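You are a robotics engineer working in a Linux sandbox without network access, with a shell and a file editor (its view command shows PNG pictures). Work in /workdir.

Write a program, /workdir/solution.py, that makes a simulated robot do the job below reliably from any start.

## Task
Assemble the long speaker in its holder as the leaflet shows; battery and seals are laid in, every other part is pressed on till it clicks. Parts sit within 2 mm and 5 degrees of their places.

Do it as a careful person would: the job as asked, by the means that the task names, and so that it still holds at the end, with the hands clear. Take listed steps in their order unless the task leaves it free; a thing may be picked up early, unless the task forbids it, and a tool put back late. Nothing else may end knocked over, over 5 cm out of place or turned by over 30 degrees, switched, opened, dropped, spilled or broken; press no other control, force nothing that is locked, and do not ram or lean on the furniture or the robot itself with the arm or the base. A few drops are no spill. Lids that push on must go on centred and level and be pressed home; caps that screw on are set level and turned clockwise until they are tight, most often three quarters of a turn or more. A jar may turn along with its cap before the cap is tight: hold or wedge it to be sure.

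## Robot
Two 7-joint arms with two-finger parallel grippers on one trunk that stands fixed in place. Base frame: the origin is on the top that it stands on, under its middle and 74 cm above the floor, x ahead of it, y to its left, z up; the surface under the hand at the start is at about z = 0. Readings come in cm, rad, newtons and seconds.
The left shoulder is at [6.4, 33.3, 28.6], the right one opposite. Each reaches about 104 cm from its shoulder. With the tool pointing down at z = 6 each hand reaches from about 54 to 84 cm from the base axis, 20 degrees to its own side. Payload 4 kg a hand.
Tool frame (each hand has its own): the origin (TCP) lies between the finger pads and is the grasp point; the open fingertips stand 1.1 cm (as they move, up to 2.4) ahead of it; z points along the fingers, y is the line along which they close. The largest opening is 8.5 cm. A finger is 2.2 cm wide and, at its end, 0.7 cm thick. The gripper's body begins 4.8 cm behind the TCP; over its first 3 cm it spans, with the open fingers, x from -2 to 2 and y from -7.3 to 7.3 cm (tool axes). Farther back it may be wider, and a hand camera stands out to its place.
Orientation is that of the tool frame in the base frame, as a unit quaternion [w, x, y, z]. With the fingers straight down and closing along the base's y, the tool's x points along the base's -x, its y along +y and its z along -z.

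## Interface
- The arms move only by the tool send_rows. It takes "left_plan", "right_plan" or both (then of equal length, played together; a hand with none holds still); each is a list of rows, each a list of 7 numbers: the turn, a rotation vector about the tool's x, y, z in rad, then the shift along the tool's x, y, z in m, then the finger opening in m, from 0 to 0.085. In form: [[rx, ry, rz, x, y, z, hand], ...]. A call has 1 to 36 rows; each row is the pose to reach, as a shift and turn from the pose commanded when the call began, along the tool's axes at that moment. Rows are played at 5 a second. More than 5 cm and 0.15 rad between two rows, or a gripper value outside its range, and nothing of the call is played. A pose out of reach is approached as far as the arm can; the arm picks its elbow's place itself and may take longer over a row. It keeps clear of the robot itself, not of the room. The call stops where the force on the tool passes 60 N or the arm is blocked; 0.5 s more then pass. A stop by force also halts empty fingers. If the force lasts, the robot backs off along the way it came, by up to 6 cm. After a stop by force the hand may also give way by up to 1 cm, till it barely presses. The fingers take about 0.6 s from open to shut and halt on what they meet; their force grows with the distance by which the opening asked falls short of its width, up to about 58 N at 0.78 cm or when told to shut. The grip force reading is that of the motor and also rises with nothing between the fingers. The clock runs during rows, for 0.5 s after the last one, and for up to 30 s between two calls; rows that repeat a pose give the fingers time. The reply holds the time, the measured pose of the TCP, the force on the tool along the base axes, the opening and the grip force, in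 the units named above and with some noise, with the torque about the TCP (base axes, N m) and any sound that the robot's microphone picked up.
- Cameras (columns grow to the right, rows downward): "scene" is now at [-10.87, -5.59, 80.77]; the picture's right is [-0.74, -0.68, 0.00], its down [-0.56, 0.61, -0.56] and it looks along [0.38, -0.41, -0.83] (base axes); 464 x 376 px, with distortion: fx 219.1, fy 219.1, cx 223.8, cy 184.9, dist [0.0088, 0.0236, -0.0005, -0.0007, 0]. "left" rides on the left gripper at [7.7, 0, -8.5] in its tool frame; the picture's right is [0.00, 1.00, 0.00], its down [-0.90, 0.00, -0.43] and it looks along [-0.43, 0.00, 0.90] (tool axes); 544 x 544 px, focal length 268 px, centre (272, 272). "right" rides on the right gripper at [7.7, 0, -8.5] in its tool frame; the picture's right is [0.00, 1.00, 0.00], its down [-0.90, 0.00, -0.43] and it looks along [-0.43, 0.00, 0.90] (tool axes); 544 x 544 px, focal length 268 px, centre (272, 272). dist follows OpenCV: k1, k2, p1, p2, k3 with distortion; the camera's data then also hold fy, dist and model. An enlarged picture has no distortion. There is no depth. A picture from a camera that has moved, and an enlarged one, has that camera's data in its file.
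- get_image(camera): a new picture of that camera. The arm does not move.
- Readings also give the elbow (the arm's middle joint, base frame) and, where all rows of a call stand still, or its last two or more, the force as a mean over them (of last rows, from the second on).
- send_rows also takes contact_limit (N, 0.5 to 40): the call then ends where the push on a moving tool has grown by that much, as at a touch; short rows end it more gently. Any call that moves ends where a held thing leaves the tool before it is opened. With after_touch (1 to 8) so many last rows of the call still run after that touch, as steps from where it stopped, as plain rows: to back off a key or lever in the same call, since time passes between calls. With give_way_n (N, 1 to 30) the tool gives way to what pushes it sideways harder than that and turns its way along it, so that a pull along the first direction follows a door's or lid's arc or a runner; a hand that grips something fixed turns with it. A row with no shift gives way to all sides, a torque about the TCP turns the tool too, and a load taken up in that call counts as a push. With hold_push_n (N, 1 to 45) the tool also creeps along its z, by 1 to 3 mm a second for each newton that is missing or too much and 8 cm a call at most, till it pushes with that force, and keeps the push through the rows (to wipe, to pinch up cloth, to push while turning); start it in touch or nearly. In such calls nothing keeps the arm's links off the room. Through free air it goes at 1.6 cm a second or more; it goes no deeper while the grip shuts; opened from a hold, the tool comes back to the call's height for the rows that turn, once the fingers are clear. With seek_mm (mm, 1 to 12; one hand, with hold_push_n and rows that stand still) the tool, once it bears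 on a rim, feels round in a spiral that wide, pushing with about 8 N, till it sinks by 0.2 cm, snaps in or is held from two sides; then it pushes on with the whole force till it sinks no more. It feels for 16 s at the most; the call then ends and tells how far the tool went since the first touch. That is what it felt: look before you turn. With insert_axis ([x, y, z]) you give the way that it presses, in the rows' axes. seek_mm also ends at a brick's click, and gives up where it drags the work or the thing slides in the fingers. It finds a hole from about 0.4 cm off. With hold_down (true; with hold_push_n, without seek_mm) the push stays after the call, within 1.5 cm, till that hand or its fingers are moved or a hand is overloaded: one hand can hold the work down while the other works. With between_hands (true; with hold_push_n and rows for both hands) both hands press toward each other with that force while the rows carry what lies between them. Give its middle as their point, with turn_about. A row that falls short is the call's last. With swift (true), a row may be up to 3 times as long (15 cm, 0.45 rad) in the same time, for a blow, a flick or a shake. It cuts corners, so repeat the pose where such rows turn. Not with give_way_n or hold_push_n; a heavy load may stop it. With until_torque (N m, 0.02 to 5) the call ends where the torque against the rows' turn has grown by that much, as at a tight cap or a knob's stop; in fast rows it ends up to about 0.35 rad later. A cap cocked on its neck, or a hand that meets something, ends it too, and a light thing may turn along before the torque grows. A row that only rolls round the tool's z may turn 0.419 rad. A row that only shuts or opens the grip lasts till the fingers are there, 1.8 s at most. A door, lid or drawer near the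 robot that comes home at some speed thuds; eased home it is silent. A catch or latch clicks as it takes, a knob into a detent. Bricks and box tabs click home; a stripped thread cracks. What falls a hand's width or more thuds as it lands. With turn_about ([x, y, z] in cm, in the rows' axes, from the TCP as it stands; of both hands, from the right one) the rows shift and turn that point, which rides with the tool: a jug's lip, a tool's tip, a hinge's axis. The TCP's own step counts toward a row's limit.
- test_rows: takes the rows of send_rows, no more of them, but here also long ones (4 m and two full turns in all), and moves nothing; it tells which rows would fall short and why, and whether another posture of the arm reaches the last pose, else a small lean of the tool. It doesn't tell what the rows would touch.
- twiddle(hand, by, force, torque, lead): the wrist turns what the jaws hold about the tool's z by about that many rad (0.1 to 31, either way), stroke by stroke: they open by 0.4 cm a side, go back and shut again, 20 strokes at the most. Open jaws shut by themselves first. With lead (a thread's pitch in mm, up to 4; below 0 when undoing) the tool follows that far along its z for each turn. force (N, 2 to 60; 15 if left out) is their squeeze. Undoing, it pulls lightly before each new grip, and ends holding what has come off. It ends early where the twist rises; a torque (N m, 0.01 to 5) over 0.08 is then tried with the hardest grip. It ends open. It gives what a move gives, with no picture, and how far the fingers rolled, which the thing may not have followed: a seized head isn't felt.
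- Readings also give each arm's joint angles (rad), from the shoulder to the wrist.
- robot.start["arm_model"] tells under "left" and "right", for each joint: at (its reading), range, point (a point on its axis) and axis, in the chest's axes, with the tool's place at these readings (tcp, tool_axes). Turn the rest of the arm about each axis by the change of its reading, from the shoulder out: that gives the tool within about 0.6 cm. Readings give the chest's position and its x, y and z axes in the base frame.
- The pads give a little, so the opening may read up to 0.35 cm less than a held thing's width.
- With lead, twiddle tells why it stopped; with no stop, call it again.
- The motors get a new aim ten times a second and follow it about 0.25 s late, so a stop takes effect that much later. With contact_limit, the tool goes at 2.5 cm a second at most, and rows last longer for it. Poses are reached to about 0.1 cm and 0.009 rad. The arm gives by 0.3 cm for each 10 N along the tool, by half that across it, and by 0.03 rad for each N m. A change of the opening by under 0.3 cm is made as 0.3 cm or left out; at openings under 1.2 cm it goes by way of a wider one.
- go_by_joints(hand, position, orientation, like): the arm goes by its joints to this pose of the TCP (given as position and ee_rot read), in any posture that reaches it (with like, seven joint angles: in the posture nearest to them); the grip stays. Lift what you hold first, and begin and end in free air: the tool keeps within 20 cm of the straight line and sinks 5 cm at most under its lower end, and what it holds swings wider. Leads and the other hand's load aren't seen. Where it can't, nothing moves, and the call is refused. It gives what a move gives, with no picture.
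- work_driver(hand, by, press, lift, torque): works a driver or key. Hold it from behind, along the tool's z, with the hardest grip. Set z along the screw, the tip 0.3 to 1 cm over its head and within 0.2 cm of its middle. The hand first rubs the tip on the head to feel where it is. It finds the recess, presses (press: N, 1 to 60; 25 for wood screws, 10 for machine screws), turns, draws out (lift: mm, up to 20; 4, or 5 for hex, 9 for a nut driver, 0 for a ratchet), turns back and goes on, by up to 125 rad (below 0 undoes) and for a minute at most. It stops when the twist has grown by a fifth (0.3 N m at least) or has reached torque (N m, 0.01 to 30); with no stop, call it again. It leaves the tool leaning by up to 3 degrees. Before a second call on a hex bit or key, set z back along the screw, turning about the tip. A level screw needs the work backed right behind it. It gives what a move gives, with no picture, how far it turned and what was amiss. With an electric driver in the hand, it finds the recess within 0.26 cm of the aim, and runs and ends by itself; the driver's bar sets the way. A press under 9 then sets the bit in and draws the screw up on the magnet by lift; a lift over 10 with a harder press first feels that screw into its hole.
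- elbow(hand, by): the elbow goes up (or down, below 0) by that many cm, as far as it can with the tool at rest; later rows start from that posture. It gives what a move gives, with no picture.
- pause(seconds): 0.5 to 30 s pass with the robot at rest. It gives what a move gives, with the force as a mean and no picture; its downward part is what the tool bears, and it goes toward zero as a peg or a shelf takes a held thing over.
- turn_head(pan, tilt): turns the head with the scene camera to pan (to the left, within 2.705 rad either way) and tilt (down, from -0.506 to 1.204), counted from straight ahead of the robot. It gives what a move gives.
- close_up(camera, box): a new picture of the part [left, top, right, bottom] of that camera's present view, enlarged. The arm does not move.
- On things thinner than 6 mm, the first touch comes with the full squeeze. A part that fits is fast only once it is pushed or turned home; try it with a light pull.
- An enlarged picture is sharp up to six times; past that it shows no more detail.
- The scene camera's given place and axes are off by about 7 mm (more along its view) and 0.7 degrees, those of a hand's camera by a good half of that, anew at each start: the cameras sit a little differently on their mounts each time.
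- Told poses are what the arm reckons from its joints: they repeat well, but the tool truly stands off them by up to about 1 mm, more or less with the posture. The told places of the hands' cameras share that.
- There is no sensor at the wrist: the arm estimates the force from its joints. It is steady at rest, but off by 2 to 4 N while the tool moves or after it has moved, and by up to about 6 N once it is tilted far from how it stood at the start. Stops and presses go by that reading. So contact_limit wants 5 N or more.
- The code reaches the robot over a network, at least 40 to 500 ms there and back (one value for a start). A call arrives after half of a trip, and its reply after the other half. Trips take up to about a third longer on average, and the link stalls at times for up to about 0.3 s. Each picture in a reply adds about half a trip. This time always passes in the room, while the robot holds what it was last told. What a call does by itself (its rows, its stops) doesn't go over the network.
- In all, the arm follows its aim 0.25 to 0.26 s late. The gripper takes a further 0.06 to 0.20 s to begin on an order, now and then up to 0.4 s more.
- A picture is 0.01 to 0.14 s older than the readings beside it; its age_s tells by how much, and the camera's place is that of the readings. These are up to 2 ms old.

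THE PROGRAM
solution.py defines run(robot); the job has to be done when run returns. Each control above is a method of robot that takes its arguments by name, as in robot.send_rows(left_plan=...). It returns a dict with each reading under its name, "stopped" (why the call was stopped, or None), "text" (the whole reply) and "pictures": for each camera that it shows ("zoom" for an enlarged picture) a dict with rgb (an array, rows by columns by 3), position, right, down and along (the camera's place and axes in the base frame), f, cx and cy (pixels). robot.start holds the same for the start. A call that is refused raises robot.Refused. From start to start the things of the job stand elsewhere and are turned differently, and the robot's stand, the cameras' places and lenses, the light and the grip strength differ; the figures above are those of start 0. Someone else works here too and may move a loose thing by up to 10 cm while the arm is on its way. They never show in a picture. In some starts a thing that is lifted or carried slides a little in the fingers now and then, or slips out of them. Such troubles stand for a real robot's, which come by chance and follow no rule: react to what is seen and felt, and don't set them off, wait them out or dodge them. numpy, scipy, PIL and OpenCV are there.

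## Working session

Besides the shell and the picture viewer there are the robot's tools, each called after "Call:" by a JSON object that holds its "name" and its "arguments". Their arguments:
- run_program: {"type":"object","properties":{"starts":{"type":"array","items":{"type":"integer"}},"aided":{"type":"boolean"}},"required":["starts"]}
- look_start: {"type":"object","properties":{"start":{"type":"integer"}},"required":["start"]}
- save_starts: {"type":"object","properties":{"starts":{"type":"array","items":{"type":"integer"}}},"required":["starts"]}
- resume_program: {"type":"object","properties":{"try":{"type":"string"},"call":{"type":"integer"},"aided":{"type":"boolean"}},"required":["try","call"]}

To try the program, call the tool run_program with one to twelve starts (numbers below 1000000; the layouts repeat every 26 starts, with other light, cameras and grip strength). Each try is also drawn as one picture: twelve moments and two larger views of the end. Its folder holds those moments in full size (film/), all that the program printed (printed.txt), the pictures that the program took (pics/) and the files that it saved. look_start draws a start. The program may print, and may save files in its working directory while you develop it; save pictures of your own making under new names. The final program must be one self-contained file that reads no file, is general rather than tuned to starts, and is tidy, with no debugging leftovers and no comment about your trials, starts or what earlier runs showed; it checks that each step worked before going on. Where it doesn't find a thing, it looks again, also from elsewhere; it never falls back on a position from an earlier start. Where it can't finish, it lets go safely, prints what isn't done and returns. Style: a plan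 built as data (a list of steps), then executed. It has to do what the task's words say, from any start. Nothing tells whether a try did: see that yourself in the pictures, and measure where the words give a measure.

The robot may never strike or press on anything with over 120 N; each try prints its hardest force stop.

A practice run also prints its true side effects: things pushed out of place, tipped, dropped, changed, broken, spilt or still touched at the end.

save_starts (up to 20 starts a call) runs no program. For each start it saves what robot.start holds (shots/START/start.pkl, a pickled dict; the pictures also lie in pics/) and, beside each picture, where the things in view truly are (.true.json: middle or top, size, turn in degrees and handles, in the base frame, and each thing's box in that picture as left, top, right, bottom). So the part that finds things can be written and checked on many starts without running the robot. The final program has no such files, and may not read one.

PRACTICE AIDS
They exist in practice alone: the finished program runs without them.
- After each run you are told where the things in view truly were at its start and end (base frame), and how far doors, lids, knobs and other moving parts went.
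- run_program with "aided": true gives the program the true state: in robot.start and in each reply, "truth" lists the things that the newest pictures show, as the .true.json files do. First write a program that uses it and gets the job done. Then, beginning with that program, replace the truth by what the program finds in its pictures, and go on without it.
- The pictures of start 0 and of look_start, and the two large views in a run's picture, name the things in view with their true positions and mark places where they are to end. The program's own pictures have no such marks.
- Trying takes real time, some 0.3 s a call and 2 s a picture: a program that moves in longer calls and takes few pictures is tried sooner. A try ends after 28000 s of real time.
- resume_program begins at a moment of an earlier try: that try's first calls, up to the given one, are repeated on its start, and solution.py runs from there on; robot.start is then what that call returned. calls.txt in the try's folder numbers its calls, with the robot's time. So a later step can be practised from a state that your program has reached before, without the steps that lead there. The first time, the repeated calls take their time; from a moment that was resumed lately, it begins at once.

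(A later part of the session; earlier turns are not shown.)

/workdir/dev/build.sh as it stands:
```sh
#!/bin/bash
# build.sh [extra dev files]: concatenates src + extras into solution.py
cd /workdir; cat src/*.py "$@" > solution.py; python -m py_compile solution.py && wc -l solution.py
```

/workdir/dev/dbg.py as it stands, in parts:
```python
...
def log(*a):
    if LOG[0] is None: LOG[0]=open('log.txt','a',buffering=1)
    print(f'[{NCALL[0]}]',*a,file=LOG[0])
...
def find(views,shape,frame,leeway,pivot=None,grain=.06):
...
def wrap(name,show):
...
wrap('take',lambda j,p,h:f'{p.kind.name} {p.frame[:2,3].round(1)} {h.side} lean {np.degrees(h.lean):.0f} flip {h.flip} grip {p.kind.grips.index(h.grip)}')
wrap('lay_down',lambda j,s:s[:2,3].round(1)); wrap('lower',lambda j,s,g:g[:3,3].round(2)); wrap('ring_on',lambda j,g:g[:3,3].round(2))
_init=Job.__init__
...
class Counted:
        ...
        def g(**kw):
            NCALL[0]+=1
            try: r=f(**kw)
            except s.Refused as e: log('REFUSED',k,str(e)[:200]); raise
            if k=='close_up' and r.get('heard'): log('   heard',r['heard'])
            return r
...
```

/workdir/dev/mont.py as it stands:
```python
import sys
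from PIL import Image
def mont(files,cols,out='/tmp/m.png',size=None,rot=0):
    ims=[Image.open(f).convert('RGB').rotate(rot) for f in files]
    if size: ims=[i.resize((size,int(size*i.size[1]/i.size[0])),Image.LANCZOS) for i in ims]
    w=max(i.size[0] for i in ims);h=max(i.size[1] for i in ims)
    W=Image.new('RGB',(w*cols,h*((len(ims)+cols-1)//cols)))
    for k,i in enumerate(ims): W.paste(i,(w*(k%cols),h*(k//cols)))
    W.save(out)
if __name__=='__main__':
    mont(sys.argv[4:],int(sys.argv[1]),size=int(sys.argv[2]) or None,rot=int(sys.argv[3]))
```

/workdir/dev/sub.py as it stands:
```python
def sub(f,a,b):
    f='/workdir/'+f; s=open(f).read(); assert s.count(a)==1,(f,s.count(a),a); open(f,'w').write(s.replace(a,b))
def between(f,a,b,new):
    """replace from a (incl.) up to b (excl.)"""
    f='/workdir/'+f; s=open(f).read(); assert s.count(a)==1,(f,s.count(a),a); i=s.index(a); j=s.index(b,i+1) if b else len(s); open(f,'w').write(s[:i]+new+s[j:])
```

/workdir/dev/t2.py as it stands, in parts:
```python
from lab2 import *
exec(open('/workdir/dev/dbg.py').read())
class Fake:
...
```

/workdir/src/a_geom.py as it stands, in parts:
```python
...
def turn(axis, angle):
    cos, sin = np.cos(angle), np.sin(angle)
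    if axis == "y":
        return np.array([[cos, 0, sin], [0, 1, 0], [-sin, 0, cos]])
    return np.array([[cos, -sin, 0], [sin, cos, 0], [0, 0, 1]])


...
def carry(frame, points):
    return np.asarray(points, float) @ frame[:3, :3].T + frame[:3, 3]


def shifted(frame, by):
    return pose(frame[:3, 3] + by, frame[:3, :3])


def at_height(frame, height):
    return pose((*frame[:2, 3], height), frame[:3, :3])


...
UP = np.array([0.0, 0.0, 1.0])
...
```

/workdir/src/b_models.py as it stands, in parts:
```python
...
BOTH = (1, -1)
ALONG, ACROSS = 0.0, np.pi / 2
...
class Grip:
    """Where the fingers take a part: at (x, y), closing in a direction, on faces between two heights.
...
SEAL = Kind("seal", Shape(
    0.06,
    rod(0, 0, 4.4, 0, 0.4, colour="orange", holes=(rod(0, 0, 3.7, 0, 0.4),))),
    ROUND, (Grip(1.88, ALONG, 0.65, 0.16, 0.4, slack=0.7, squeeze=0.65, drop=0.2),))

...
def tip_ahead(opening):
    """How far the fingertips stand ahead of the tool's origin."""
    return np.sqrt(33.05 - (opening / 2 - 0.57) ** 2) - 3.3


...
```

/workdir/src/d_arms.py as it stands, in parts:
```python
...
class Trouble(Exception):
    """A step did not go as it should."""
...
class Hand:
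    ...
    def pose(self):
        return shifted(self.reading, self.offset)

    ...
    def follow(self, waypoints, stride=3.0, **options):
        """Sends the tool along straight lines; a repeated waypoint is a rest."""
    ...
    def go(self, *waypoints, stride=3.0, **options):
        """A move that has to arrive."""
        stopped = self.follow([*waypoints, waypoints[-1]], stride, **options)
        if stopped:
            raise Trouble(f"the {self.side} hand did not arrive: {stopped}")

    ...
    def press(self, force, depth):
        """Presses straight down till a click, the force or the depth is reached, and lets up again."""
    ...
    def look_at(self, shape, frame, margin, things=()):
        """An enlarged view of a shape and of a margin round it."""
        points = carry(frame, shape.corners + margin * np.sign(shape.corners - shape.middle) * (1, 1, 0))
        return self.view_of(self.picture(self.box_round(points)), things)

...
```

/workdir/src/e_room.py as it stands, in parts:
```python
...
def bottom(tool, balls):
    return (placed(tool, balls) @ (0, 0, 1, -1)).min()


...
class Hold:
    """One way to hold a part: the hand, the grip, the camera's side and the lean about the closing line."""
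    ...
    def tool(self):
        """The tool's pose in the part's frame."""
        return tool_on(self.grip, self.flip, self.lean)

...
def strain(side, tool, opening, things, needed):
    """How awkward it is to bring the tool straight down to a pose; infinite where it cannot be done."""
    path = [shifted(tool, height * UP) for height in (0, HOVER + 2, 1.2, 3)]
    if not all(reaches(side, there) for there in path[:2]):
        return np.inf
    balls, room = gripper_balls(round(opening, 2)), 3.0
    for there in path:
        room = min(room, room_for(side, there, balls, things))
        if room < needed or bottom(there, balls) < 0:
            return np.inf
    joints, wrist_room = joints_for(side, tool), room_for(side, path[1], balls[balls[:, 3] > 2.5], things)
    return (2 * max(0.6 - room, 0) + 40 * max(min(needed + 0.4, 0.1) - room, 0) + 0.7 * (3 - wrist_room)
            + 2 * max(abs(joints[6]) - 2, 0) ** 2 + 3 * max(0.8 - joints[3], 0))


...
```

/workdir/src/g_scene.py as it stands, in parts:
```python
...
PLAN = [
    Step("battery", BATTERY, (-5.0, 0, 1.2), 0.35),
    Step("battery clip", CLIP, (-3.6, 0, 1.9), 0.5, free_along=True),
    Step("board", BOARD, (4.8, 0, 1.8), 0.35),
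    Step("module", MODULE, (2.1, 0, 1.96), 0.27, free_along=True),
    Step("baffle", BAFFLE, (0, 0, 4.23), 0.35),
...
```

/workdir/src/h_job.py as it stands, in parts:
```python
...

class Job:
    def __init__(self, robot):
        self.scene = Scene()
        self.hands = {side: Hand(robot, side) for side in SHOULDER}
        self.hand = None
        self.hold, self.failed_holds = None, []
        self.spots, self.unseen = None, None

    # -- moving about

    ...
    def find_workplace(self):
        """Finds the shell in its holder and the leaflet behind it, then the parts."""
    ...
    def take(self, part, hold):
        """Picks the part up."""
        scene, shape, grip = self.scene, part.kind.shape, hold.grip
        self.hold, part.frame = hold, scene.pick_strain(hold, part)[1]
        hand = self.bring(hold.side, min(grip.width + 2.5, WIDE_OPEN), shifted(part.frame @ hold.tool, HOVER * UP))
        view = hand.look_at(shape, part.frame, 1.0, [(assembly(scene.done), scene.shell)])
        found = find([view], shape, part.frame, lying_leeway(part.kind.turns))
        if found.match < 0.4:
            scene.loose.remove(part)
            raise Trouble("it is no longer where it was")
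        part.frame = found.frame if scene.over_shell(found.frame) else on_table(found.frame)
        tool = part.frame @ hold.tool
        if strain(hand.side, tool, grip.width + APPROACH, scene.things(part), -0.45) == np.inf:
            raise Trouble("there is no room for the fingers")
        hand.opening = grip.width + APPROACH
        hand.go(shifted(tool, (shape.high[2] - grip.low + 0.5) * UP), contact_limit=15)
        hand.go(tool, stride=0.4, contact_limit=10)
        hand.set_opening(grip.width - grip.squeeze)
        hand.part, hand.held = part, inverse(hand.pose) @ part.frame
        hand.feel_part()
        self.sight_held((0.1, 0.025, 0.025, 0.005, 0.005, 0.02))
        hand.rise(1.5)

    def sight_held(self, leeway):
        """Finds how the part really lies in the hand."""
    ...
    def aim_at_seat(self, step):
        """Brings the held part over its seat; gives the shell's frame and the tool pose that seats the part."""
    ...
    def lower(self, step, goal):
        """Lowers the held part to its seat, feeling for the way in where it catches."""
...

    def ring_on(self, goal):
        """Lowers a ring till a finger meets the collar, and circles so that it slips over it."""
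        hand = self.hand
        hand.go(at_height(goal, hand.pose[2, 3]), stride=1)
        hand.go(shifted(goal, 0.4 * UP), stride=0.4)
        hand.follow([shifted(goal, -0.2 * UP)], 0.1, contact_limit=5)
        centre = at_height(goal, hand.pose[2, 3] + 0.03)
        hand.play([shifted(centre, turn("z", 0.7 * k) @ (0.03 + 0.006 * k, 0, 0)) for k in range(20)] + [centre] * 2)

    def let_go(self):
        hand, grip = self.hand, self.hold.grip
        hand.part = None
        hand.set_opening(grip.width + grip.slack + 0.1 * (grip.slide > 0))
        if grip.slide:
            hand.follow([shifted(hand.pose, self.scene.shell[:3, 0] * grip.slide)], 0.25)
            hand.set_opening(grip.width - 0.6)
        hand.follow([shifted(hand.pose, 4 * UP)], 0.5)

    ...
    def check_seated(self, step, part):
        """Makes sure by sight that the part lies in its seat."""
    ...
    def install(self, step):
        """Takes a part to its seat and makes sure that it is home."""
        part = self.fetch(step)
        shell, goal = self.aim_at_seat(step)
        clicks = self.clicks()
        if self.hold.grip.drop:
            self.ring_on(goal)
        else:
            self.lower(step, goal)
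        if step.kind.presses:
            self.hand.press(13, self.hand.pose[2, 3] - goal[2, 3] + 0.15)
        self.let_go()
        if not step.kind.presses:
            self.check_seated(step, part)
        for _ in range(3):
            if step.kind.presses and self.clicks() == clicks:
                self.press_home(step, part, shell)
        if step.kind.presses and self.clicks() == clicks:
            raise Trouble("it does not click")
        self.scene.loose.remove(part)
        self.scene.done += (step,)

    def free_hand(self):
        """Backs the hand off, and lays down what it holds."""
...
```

```bash
cd /workdir
cd dev && python - <<'E'
from sub import *
sub('src/b_models.py',"Grip(1.88, ALONG, 0.65, 0.16, 0.4, slack=0.7, squeeze=0.65, drop=0.2)","Grip(1.88, ALONG, 0.65, -0.06, 0.4, slack=0.7, squeeze=0.65, drop=0.42)")
sub('src/e_room.py',"bottom(there, balls) < 0:","bottom(there, balls) < -0.1:")
sub('src/h_job.py',"""        hand.go(tool, stride=0.4, contact_limit=10)
""","""        if hand.follow([tool, tool], 0.4, contact_limit=10) and hand.pose[2, 3] > tool[2, 3] + 0.2:
            raise Trouble("the fingers meet something")
""")
sub('src/h_job.py',"self.sight_held((0.1, 0.025, 0.025, 0.005, 0.005, 0.02))","self.sight_held((0.1, 0.025 + abs(hand.width - grip.width), 0.025, 0.005, 0.005, 0.02))")
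between('src/h_job.py',"    def ring_on(self, goal):","    def let_go(self):",'''    def lay_ring(self, step, goal, shell):
        """Lays a ring on its collar; the fingertips then wipe round just over the collar, so that it drops over it."""
        hand = self.hand
        hand.go(at_height(goal, hand.pose[2, 3]), stride=1)
        hand.go(shifted(goal, 0.8 * UP), stride=0.4)
        hand.follow([shifted(goal, -0.1 * UP)], 0.1, contact_limit=6)
        centre = pose((*carry(shell, step.seat)[:2], hand.pose[2, 3] + 0.2), hand.pose[:3, :3])
        self.let_go(1.2)
        hand.opening = 0.0
        path = wiping_path(centre, 1.97)
        hand.go(shifted(path[0], UP), stride=0.4)
        hand.follow([*path, path[0]], 0.3)
        hand.follow([shifted(path[0], 4 * UP)], 0.5)

''')
sub('src/h_job.py',"def let_go(self):","def let_go(self, rise=4.0):")
sub('src/h_job.py',"hand.follow([shifted(hand.pose, 4 * UP)], 0.5)","hand.follow([shifted(hand.pose, rise * UP)], 0.5)")
between('src/h_job.py',"        if self.hold.grip.drop:\n            self.ring_on","        if not step.kind.presses:",'''        if self.hold.grip.drop:
            self.lay_ring(step, goal, shell)
        else:
            self.lower(step, goal)
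            if step.kind.presses:
                self.hand.press(13, self.hand.pose[2, 3] - goal[2, 3] + 0.15)
            self.let_go()
''')
sub('src/h_job.py','''class Job:
''','''def wiping_path(centre, radius):
    """Tool poses that sweep the corners of the shut fingertips round a circle, each no lower than at the centre."""
    corners = np.array([(1.1 * x, 0.72 * y, tip_ahead(0)) for x in BOTH for y in BOTH]) @ centre[:3, :3].T
    path = []
    for angle in np.linspace(0, 4 * np.pi, 33):
        places = np.outer(np.arange(0, 2, 0.02), turn("z", angle)[:, 0]) - corners.mean(0) * (1, 1, 0)
        radii = np.linalg.norm((places[:, None] + corners)[..., :2], axis=2)
        last = (radii.max(1) < min(1.4 + 0.15 * angle, radius)).sum()
        outer = radii[last] > min(1.5, radii[last].max() - 0.3)
        path.append(shifted(centre, places[last] + (corners[:, 2].min() - corners[outer, 2].min()) * UP))
    return path


class Job:
''')
sub('dev/dbg.py',"wrap('ring_on',lambda j,g:g[:3,3].round(2))","wrap('lay_ring',lambda j,s,g,sh:g[:3,3].round(2))")
E
cat > x7.py <<'E'
RESUME='/workdir/runs/037_start31/state_204.pkl'
# seal trials: several leans at the pick, deliberate offsets at the seat
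def trial(job,step,lean,off):
    sc=job.scene
    part=[p for p in sc.loose if p.kind is SEAL][0]
    hold=Hold('left',SEAL.grips[0],False,np.radians(lean))
    job.take(part,hold)
    shell,goal=job.aim_at_seat(step)
    job.lay_ring(step,shifted(goal,off),shell)
    job.check_seated(step,part)
_let=Job.let_go
def let_go(self,rise=4.):
    _let(self,rise); h=self.hand; p=[p for p in self.scene.loose if p.kind is SEAL][0]
    find([h.look_at(SEAL.shape,p.frame,.8)],SEAL.shape,shifted(p.frame,-.3*UP),(.1,.1,.1,.06,.06,0))
Job.let_go=let_go
def _run(robot):
    job=Job(robot); job.find_workplace()
    for lean,off,k in ((0,(.2,0,0),5),(5,(-.15,.15,0),6),(10,(0,-.2,0),5),(15,(-.2,0,0),6),(0,(0,0,0),5)):
        log('TRIAL',lean,off)
        try: trial(job,PLAN[k],lean,np.array(off))
        except Trouble as e: log('TROUBLE',e); job.free_hand()
        if k==5 and lean==0 and off[0]:
            sc=job.scene; part=[p for p in sc.loose if p.kind is SEAL][0]; sc.loose.remove(part); sc.done+=(PLAN[5],)
        else: break
E
cd .. && dev/build.sh dev/dbg.py dev/x7.py
```

```text
1704 solution.py
```

Call:
{"name": "resume_program", "arguments": {"try": "037_start31", "call": 204}}

```text
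start 31: the program ran to its end; ended at 503 s after 38 calls; force stops 0; side effects: none; picture: runs/038_start31/film.png
truly, at the start (base frame, cm): battery pack middle [10.0, 8.0, 0.8], turned 83.0 degrees; orange seal middle [5.9, -7.9, 0.2], turned -67.0 degrees; orange seal middle [17.2, -29.8, 0.2], turned 93.0 degrees; circuit board middle [27.5, 3.0, 2.2], turned -108.0 degrees; black baffle middle [36.1, 0.2, 0.9], turned 94.0 degrees; bar driver middle [32.0, -16.7, 1.3], turned 76.0 degrees; bar driver middle [-2.4, -44.0, 1.3], turned 145.0 degrees; silver bass disc middle [8.8, -20.7, 0.8], turned -97.0 degrees; ribbed volume knob middle [2.8, -23.0, 0.8], turned -72.0 degrees; orange power button middle [40.1, -43.2, 0.6], turned -149.0 degrees; long grille middle [26.5, -38.1, 0.8], turned 71.0 degrees; leaflet middle [52.2, -13.5, 13.3], turned -89.0 degrees
truly, at the end (base frame, cm): battery pack middle [18.9, -5.0, 2.0], turned -90.0 degrees; orange seal middle [5.9, -7.9, 0.2], turned -67.0 degrees; orange seal middle [19.0, -3.4, 5.6], turned -38.0 degrees; white battery clip middle [19.0, -6.4, 2.6], turned -90.0 degrees; circuit board middle [19.0, -14.8, 4.0], turned -90.0 degrees; black baffle middle [19.0, -10.0, 5.1], turned -90.0 degrees; bar driver middle [32.0, -16.7, 1.3], turned 76.0 degrees; bar driver middle [-2.4, -44.0, 1.3], turned 145.0 degrees; silver bass disc middle [8.8, -20.7, 0.8], turned -97.0 degrees; ribbed volume knob middle [2.8, -23.0, 0.8], turned -72.0 degrees; orange power button middle [40.1, -43.2, 0.6], turned -149.0 degrees; long grille middle [26.5, -38.1, 0.8], turned 71.0 degrees; long grey shell middle [19.0, -10.0, 2.8], turned -90.0 degrees; header card middle [26.5, 21.2, 7.4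], turned -180.0 degrees; long divider middle [26.5, 24.4, 2.1], turned -180.0 degrees; price card middle [20.0, 27.6, 2.4], turned -180.0 degrees
real 457 calls 242
```

```bash
cd /workdir && cut -c1-170 runs/038_start31/log.txt | grep -v swing; python dev/mont.py 3 520 0 runs/038_start31/*{held,let_go,seated}_seal.jpg
```

```text
[204]    l __init__ __init__ [ 19.   -10.3   10.98] F [ 1.  0. -2.] w 6.48 g 0.2 t 411.9 j3 -0.83  
[204]    r __init__ __init__ [ 20.59 -55.73  38.56] F [-2.  1. -1.] w 0.0 g 33.9 t 411.9 j3 0.00  
[204] TRIAL 0 (0.2, 0, 0)
[204] TAKE seal [ 17.1 -29.9] left lean 0 flip False grip 0
[208] FIND 001_take_seal match 0.76 [ 0.001  0.006  0.055 -0.002  0.001  0.   ] at [ 17.14 -29.85   0.06] 15
[209]    l follow take [ 18.95 -29.39   3.33] F [0. 1. 0.] w 1.36 g 0.1 t 428.3 j3 -0.21  
[210]    l follow take [ 18.94 -29.42   2.48] F [1. 2. 4.] w 1.36 g 0.1 t 429.9 j3 -0.21  
[211]    l set_opening take [ 18.89 -29.44   2.46] F [-0.  1.  4.] w 0.6 g 43.7 t 431.4 j3 -0.21  
[212] FIT  sight_held match 0.77 [-0.03  -0.043  0.041 -0.003  0.004  0.001]
[212] FIND 002_sight_held_seal match 0.77 [-0.026 -0.037  0.054 -0.003  0.003 -0.002] at [ 17.12 -29.89   0.05] 15
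[213]    l follow take [ 18.99 -29.32   3.94] F [ 2.  2. -0.] w 0.6 g 43.9 t 433.6 j3 -0.21  
[218] FIT  sight_held match 0.69 [ 0.031 -0.023  0.051  0.005  0.006  0.003]
[218] FIND 003_sight_held_seal match 0.70 [ 0.041 -0.002  0.083  0.008  0.002 -0.001] at [18.89 -3.51  7.8 ] -120
[219] FIND 004_sight_shell_shell match 0.56 [-0.056 -0.048  0.042 -0.    -0.001 -0.005] at [ 18.89 -10.     0.04] -90
[219] LAY_RING [18.19 -4.97  8.13]
[220]    l follow lay_ring [18.19 -5.01 10.25] F [2. 1. 0.] w 0.6 g 43.6 t 454.7 j3 -0.01  
[221]    l follow lay_ring [18.2  -4.94  8.87] F [1. 0. 1.] w 0.6 g 43.4 t 456.4 j3 -0.02  
[222]    l follow lay_ring [18.22 -5.02  8.14] F [2. 1. 3.] w 0.6 g 43.9 t 458.9 j3 -0.01  
[223]    l set_opening let_go [18.2  -4.99  8.05] F [1. 1. 1.] w 1.4 g 0.1 t 460.4 j3 -0.01  
[224]    l follow let_go [18.22 -4.97  9.23] F [ 1.  1. -0.] w 1.4 g 0.0 t 461.8 j3 -0.01  
[225] FIND 005_let_go_seal match 0.76 [-0.005 -0.012  0.178 -0.095 -0.029 -0.   ] at [19.14 -3.44  5.57] -120
[226]    l follow lay_ring [18.98 -3.38  9.36] F [ 1. -1.  1.] w 0.0 g 35.7 t 464.4 j3 -0.01  
[227]    l follow lay_ring [19.67 -3.59  8.3 ] F [0. 1. 1.] w 0.0 g 36.4 t 469.5 j3 -0.02  
[228]    l follow lay_ring [19.52 -3.6   8.39] F [1. 0. 0.] w 0.0 g 36.0 t 474.7 j3 -0.01  
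[229]    l follow lay_ring [19.01 -3.42  8.35] F [ 1.  0. -1.] w 0.0 g 35.9 t 476.0 j3 -0.02  
[230]    l follow lay_ring [19.05 -3.37 12.4 ] F [1. 2. 0.] w 0.0 g 36.4 t 478.4 j3 -0.02  
[231]    l set_opening check_seated [19.05 -3.34 12.35] F [2. 2. 0.] w 8.53 g 0.0 t 480.1 j3 -0.02  
[232] FIND 006_sight_shell_shell match 0.59 [-0.033 -0.057  0.032 -0.    -0.001 -0.002] at [ 18.88 -10.02   0.03] -90
[233] FIND 007_check_seated_seal match 0.78 [ 0.005  0.076  0.208 -0.048  0.003 -0.   ] at [18.97 -3.42  5.46] -90
[233] TROUBLE it lies askew
[234]    l set_opening free_hand [19.11 -3.37 12.34] F [ 1.  1. -0.] w 8.53 g 0.1 t 484.0 j3 -0.02  
[235]    l follow free_hand [19.09 -3.36 16.83] F [-0. -0. -2.] w 8.53 g 0.1 t 486.6 j3 -0.02  
[235] TRIAL 5 (-0.15, 0.15, 0)
[235] TAKE seal [ 5.8 -7.9] left lean 5 flip False grip 0
[240] FIND 008_take_seal match 0.71 [-0.002  0.026  0.023 -0.002  0.     0.   ] at [ 5.84 -7.89  0.02] 0
[240] TROUBLE there is no room for the fingers
[241]    l set_opening free_hand [ 7.66 -8.02  7.  ] F [1. 0. 1.] w 3.49 g 0.1 t 499.9 j3 0.15  
[242]    l follow free_hand [ 7.74 -7.98 11.53] F [ 1.  0. -0.] w 3.49 g 0.0 t 502.6 j3 0.37  
```

View /tmp/m.png

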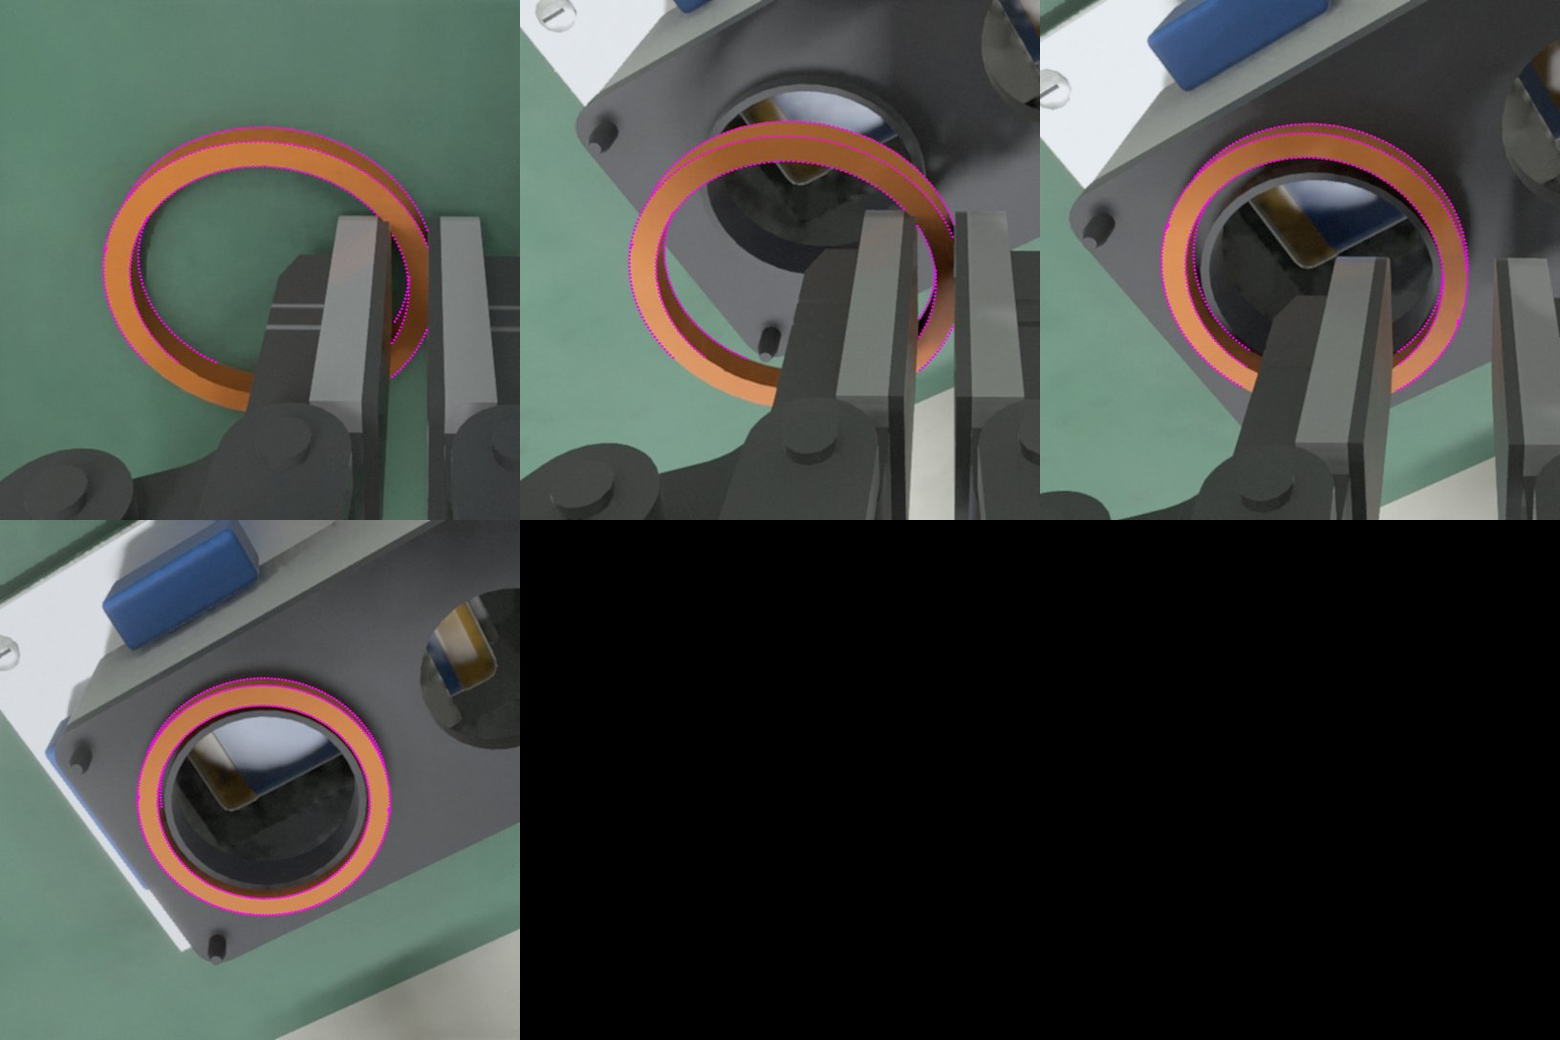

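```bash
cd /workdir && cat runs/037_start30/printed.txt | cut -c1-400; grep -n -B14 "did not arrive" runs/037_start30/log.txt | cut -c1-200; ls runs/035_start27/*round.jpg runs/037_start29/*round.jpg runs/037_start32/*round.jpg | tr '\n' ' '; grep -h ROUND runs/037_start32/log.txt | tr '\n' ';'
```

```text
module: it is not between the fingers
module: the right hand did not arrive: stopped in row 18 (right hand): the arm was blocked (upper arm on something outside); the commanded pose is now the measured one
first seal: it is not between the fingers
first seal: it is not between the fingers
first seal: it has slid in the fingers
first seal: it has slid in the fingers
first seal: it lies askew
first seal: it lies askew
first seal: it is not between the fingers
Stopped: the first seal could not be put in
Not done: first seal, second seal, first driver, second driver, bass disc, button, knob, grille.
real 1027 calls 404
199-[162]    r swing_to swing_to [ 14.93 -37.9   13.16] F [-0. -3. -1.] w 3.87 g 0.0 t 284.6 j3 -0.14  
200-[163]    r follow swing [ 14.88 -37.9    7.2 ] F [-1. -3. -0.] w 3.87 g 0.0 t 285.8 j3 -0.29  
201-[164] FIND 046_take_module match 0.66 [ 0.124 -0.117 -0.05  -0.002 -0.     0.004] at [ 14.25 -37.8   -0.05] -19
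202-[165]    r follow take [ 14.95 -38.04   4.11] F [-0. -2.  0.] w 2.08 g 0.0 t 288.3 j3 -0.38  
203-[166]    r follow take [ 14.97 -38.03   2.7 ] F [-2. -2.  2.] w 2.08 g 0.1 t 289.9 j3 -0.36  
204-[167]    r set_opening take [ 14.98 -38.03   2.71] F [-1. -0.  0.] w 1.41 g 21.1 t 291.1 j3 -0.36  
205-[168] FIT  sight_held match 0.79 [ 0.007  0.027 -0.06   0.002  0.001  0.002]
206-[168] FIND 047_sight_held_module match 0.82 [ 0.     0.036 -0.156 -0.003  0.007  0.001] at [ 14.26 -37.77  -0.16] -19
207-[169]    r follow take [ 15.06 -38.03   4.26] F [-2. -2. -2.] w 1.41 g 21.7 t 292.7 j3 -0.39  
208-[169] LAY_DOWN [ 29.1 -56. ]
209-[170]    r follow glide [ 17.08 -39.72  19.93] F [-1. -2.  0.] w 1.41 g 20.6 t 300.2 j3 -0.49  
210-[171]    r follow glide [ 22.89 -44.57   8.57] F [0. 0. 0.] w 1.41 g 21.5 t 305.1 j3 -0.44  
211-[172]    r follow glide [ 34.56 -54.73  17.36] F [0. 3. 1.] w 1.41 g 21.7 t 310.1 j3 -0.76  
212-[173]    r follow glide [ 34.14 -56.12  27.89] F [0. 2. 2.] w 1.41 g 21.2 t 314.2 j3 -0.86  stopped in row 18 (right hand): the arm was blocked (upper arm on something outside)
213:[173] TROUBLE the right hand did not arrive: stopped in row 18 (right hand): the arm was blocked (upper arm on something outside); the commanded pose is now the measured one
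runs/035_start27/003_round.jpg runs/035_start27/020_round.jpg runs/035_start27/032_round.jpg runs/035_start27/036_round.jpg runs/035_start27/050_round.jpg runs/035_start27/062_round.jpg runs/035_start27/075_round.jpg runs/035_start27/080_round.jpg runs/035_start27/092_round.jpg runs/035_start27/104_round.jpg runs/035_start27/108_round.jpg runs/035_start27/119_round.jpg runs/035_start27/130_round.jpg runs/035_start27/143_round.jpg runs/035_start27/154_round.jpg runs/035_start27/165_round.jpg runs/035_start27/170_round.jpg runs/035_start27/180_round.jpg runs/035_start27/192_round.jpg runs/035_start27/204_round.jpg runs/035_start27/217_round.jpg runs/035_start27/229_round.jpg runs/035_start27/234_round.jpg runs/035_start27/245_round.jpg runs/035_start27/256_round.jpg runs/035_start27/269_round.jpg runs/035_start27/282_round.jpg runs/035_start27/294_round.jpg runs/035_start27/298_round.jpg runs/035_start27/309_round.jpg runs/035_start27/320_round.jpg runs/035_start27/332_round.jpg runs/035_start27/345_round.jpg runs/035_start27/357_round.jpg runs/035_start27/363_round.jpg runs/035_start27/375_round.jpg runs/035_start27/386_round.jpg runs/035_start27/398_round.jpg runs/035_start27/411_round.jpg runs/035_start27/423_round.jpg runs/035_start27/427_round.jpg runs/035_start27/439_round.jpg runs/037_start29/003_round.jpg runs/037_start29/019_round.jpg runs/037_start29/021_round.jpg runs/037_start29/022_round.jpg runs/037_start29/037_round.jpg runs/037_start29/042_round.jpg runs/037_start29/044_round.jpg runs/037_start29/047_round.jpg runs/037_start29/048_round.jpg runs/037_start29/053_round.jpg runs/037_start32/003_round.jpg runs/037_start32/031_round.jpg runs/037_start32/033_round.jpg runs/037_start32/034_round.jpg runs/037_start32/035_round.jpg runs/037_start32/036_round.jpg runs/037_start32/037_round.jpg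 runs/037_start32/038_round.jpg [13] ROUND 003_round right [ 38. -25.  43.];[76] ROUND 031_round right [ 23. -12.  38.];[89] ROUND 033_round right [ 23. -12.  38.];[96] ROUND 034_round right [ 28. -48.  38.];[104] ROUND 035_round right [19.  1. 38.];[113] ROUND 036_round right [ -0. -59.  38.];[122] ROUND 037_round right [ 23. -12.  38.];[129] ROUND 038_round right [ 48. -46.  24.];
```

```bash
cd /workdir && grep -E "holder|leaflet" runs/037_start30/log.txt | cut -c1-200; grep -n "TAKE\|LAY" runs/037_start30/log.txt | head -8; sed -n '173,175p' runs/037_start30/calls.txt | cut -c1-600; ls runs/037_start30/film | head -20
```

```text
[15]   seen holder 0.62@29.1,-40.0 0.31@40.2,23.0
[16] FIND 004_confirm_workplace_holder match 0.65 [-0.003  0.009 -0.013 -0.001 -0.001  0.001] at [ 29.13 -40.02  -0.01] 90
[16] FIND 005_confirm_workplace_leaflet match 0.65 [ 6.051 -0.748  1.295 -0.    -0.02  -0.01 ] at [ 58.29 -46.05  13.25] -91
57:[40] TAKE battery [ 16.7 -38.7] right lean 30 flip False grip 0
86:[63] TAKE clip [ 32.4 -22.2] right lean -5 flip False grip 0
125:[96] TAKE board [ 39.9 -19.5] right lean 0 flip False grip 1
161:[126] TAKE module [ 19.2 -29.2] left lean -5 flip False grip 0
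191:[154] TAKE module [ 14.2 -37.7] right lean 40 flip False grip 0
208:[169] LAY_DOWN [ 29.1 -56. ]
216:[174] LAY_DOWN [ 33.1 -56. ]
228:[187] TAKE module [ 33.2 -56. ] right lean 5 flip False grip 0
173 314.2 s send_rows
174 315.7 s send_rows
175 321.0 s send_rows
00_0s.png
01_23s.png
02_64s.png
03_96s.png
04_128s.png
05_188s.png
06_235s.png
07_345s.png
08_427s.png
09_556s.png
10_789s.png
11_885s.png
```

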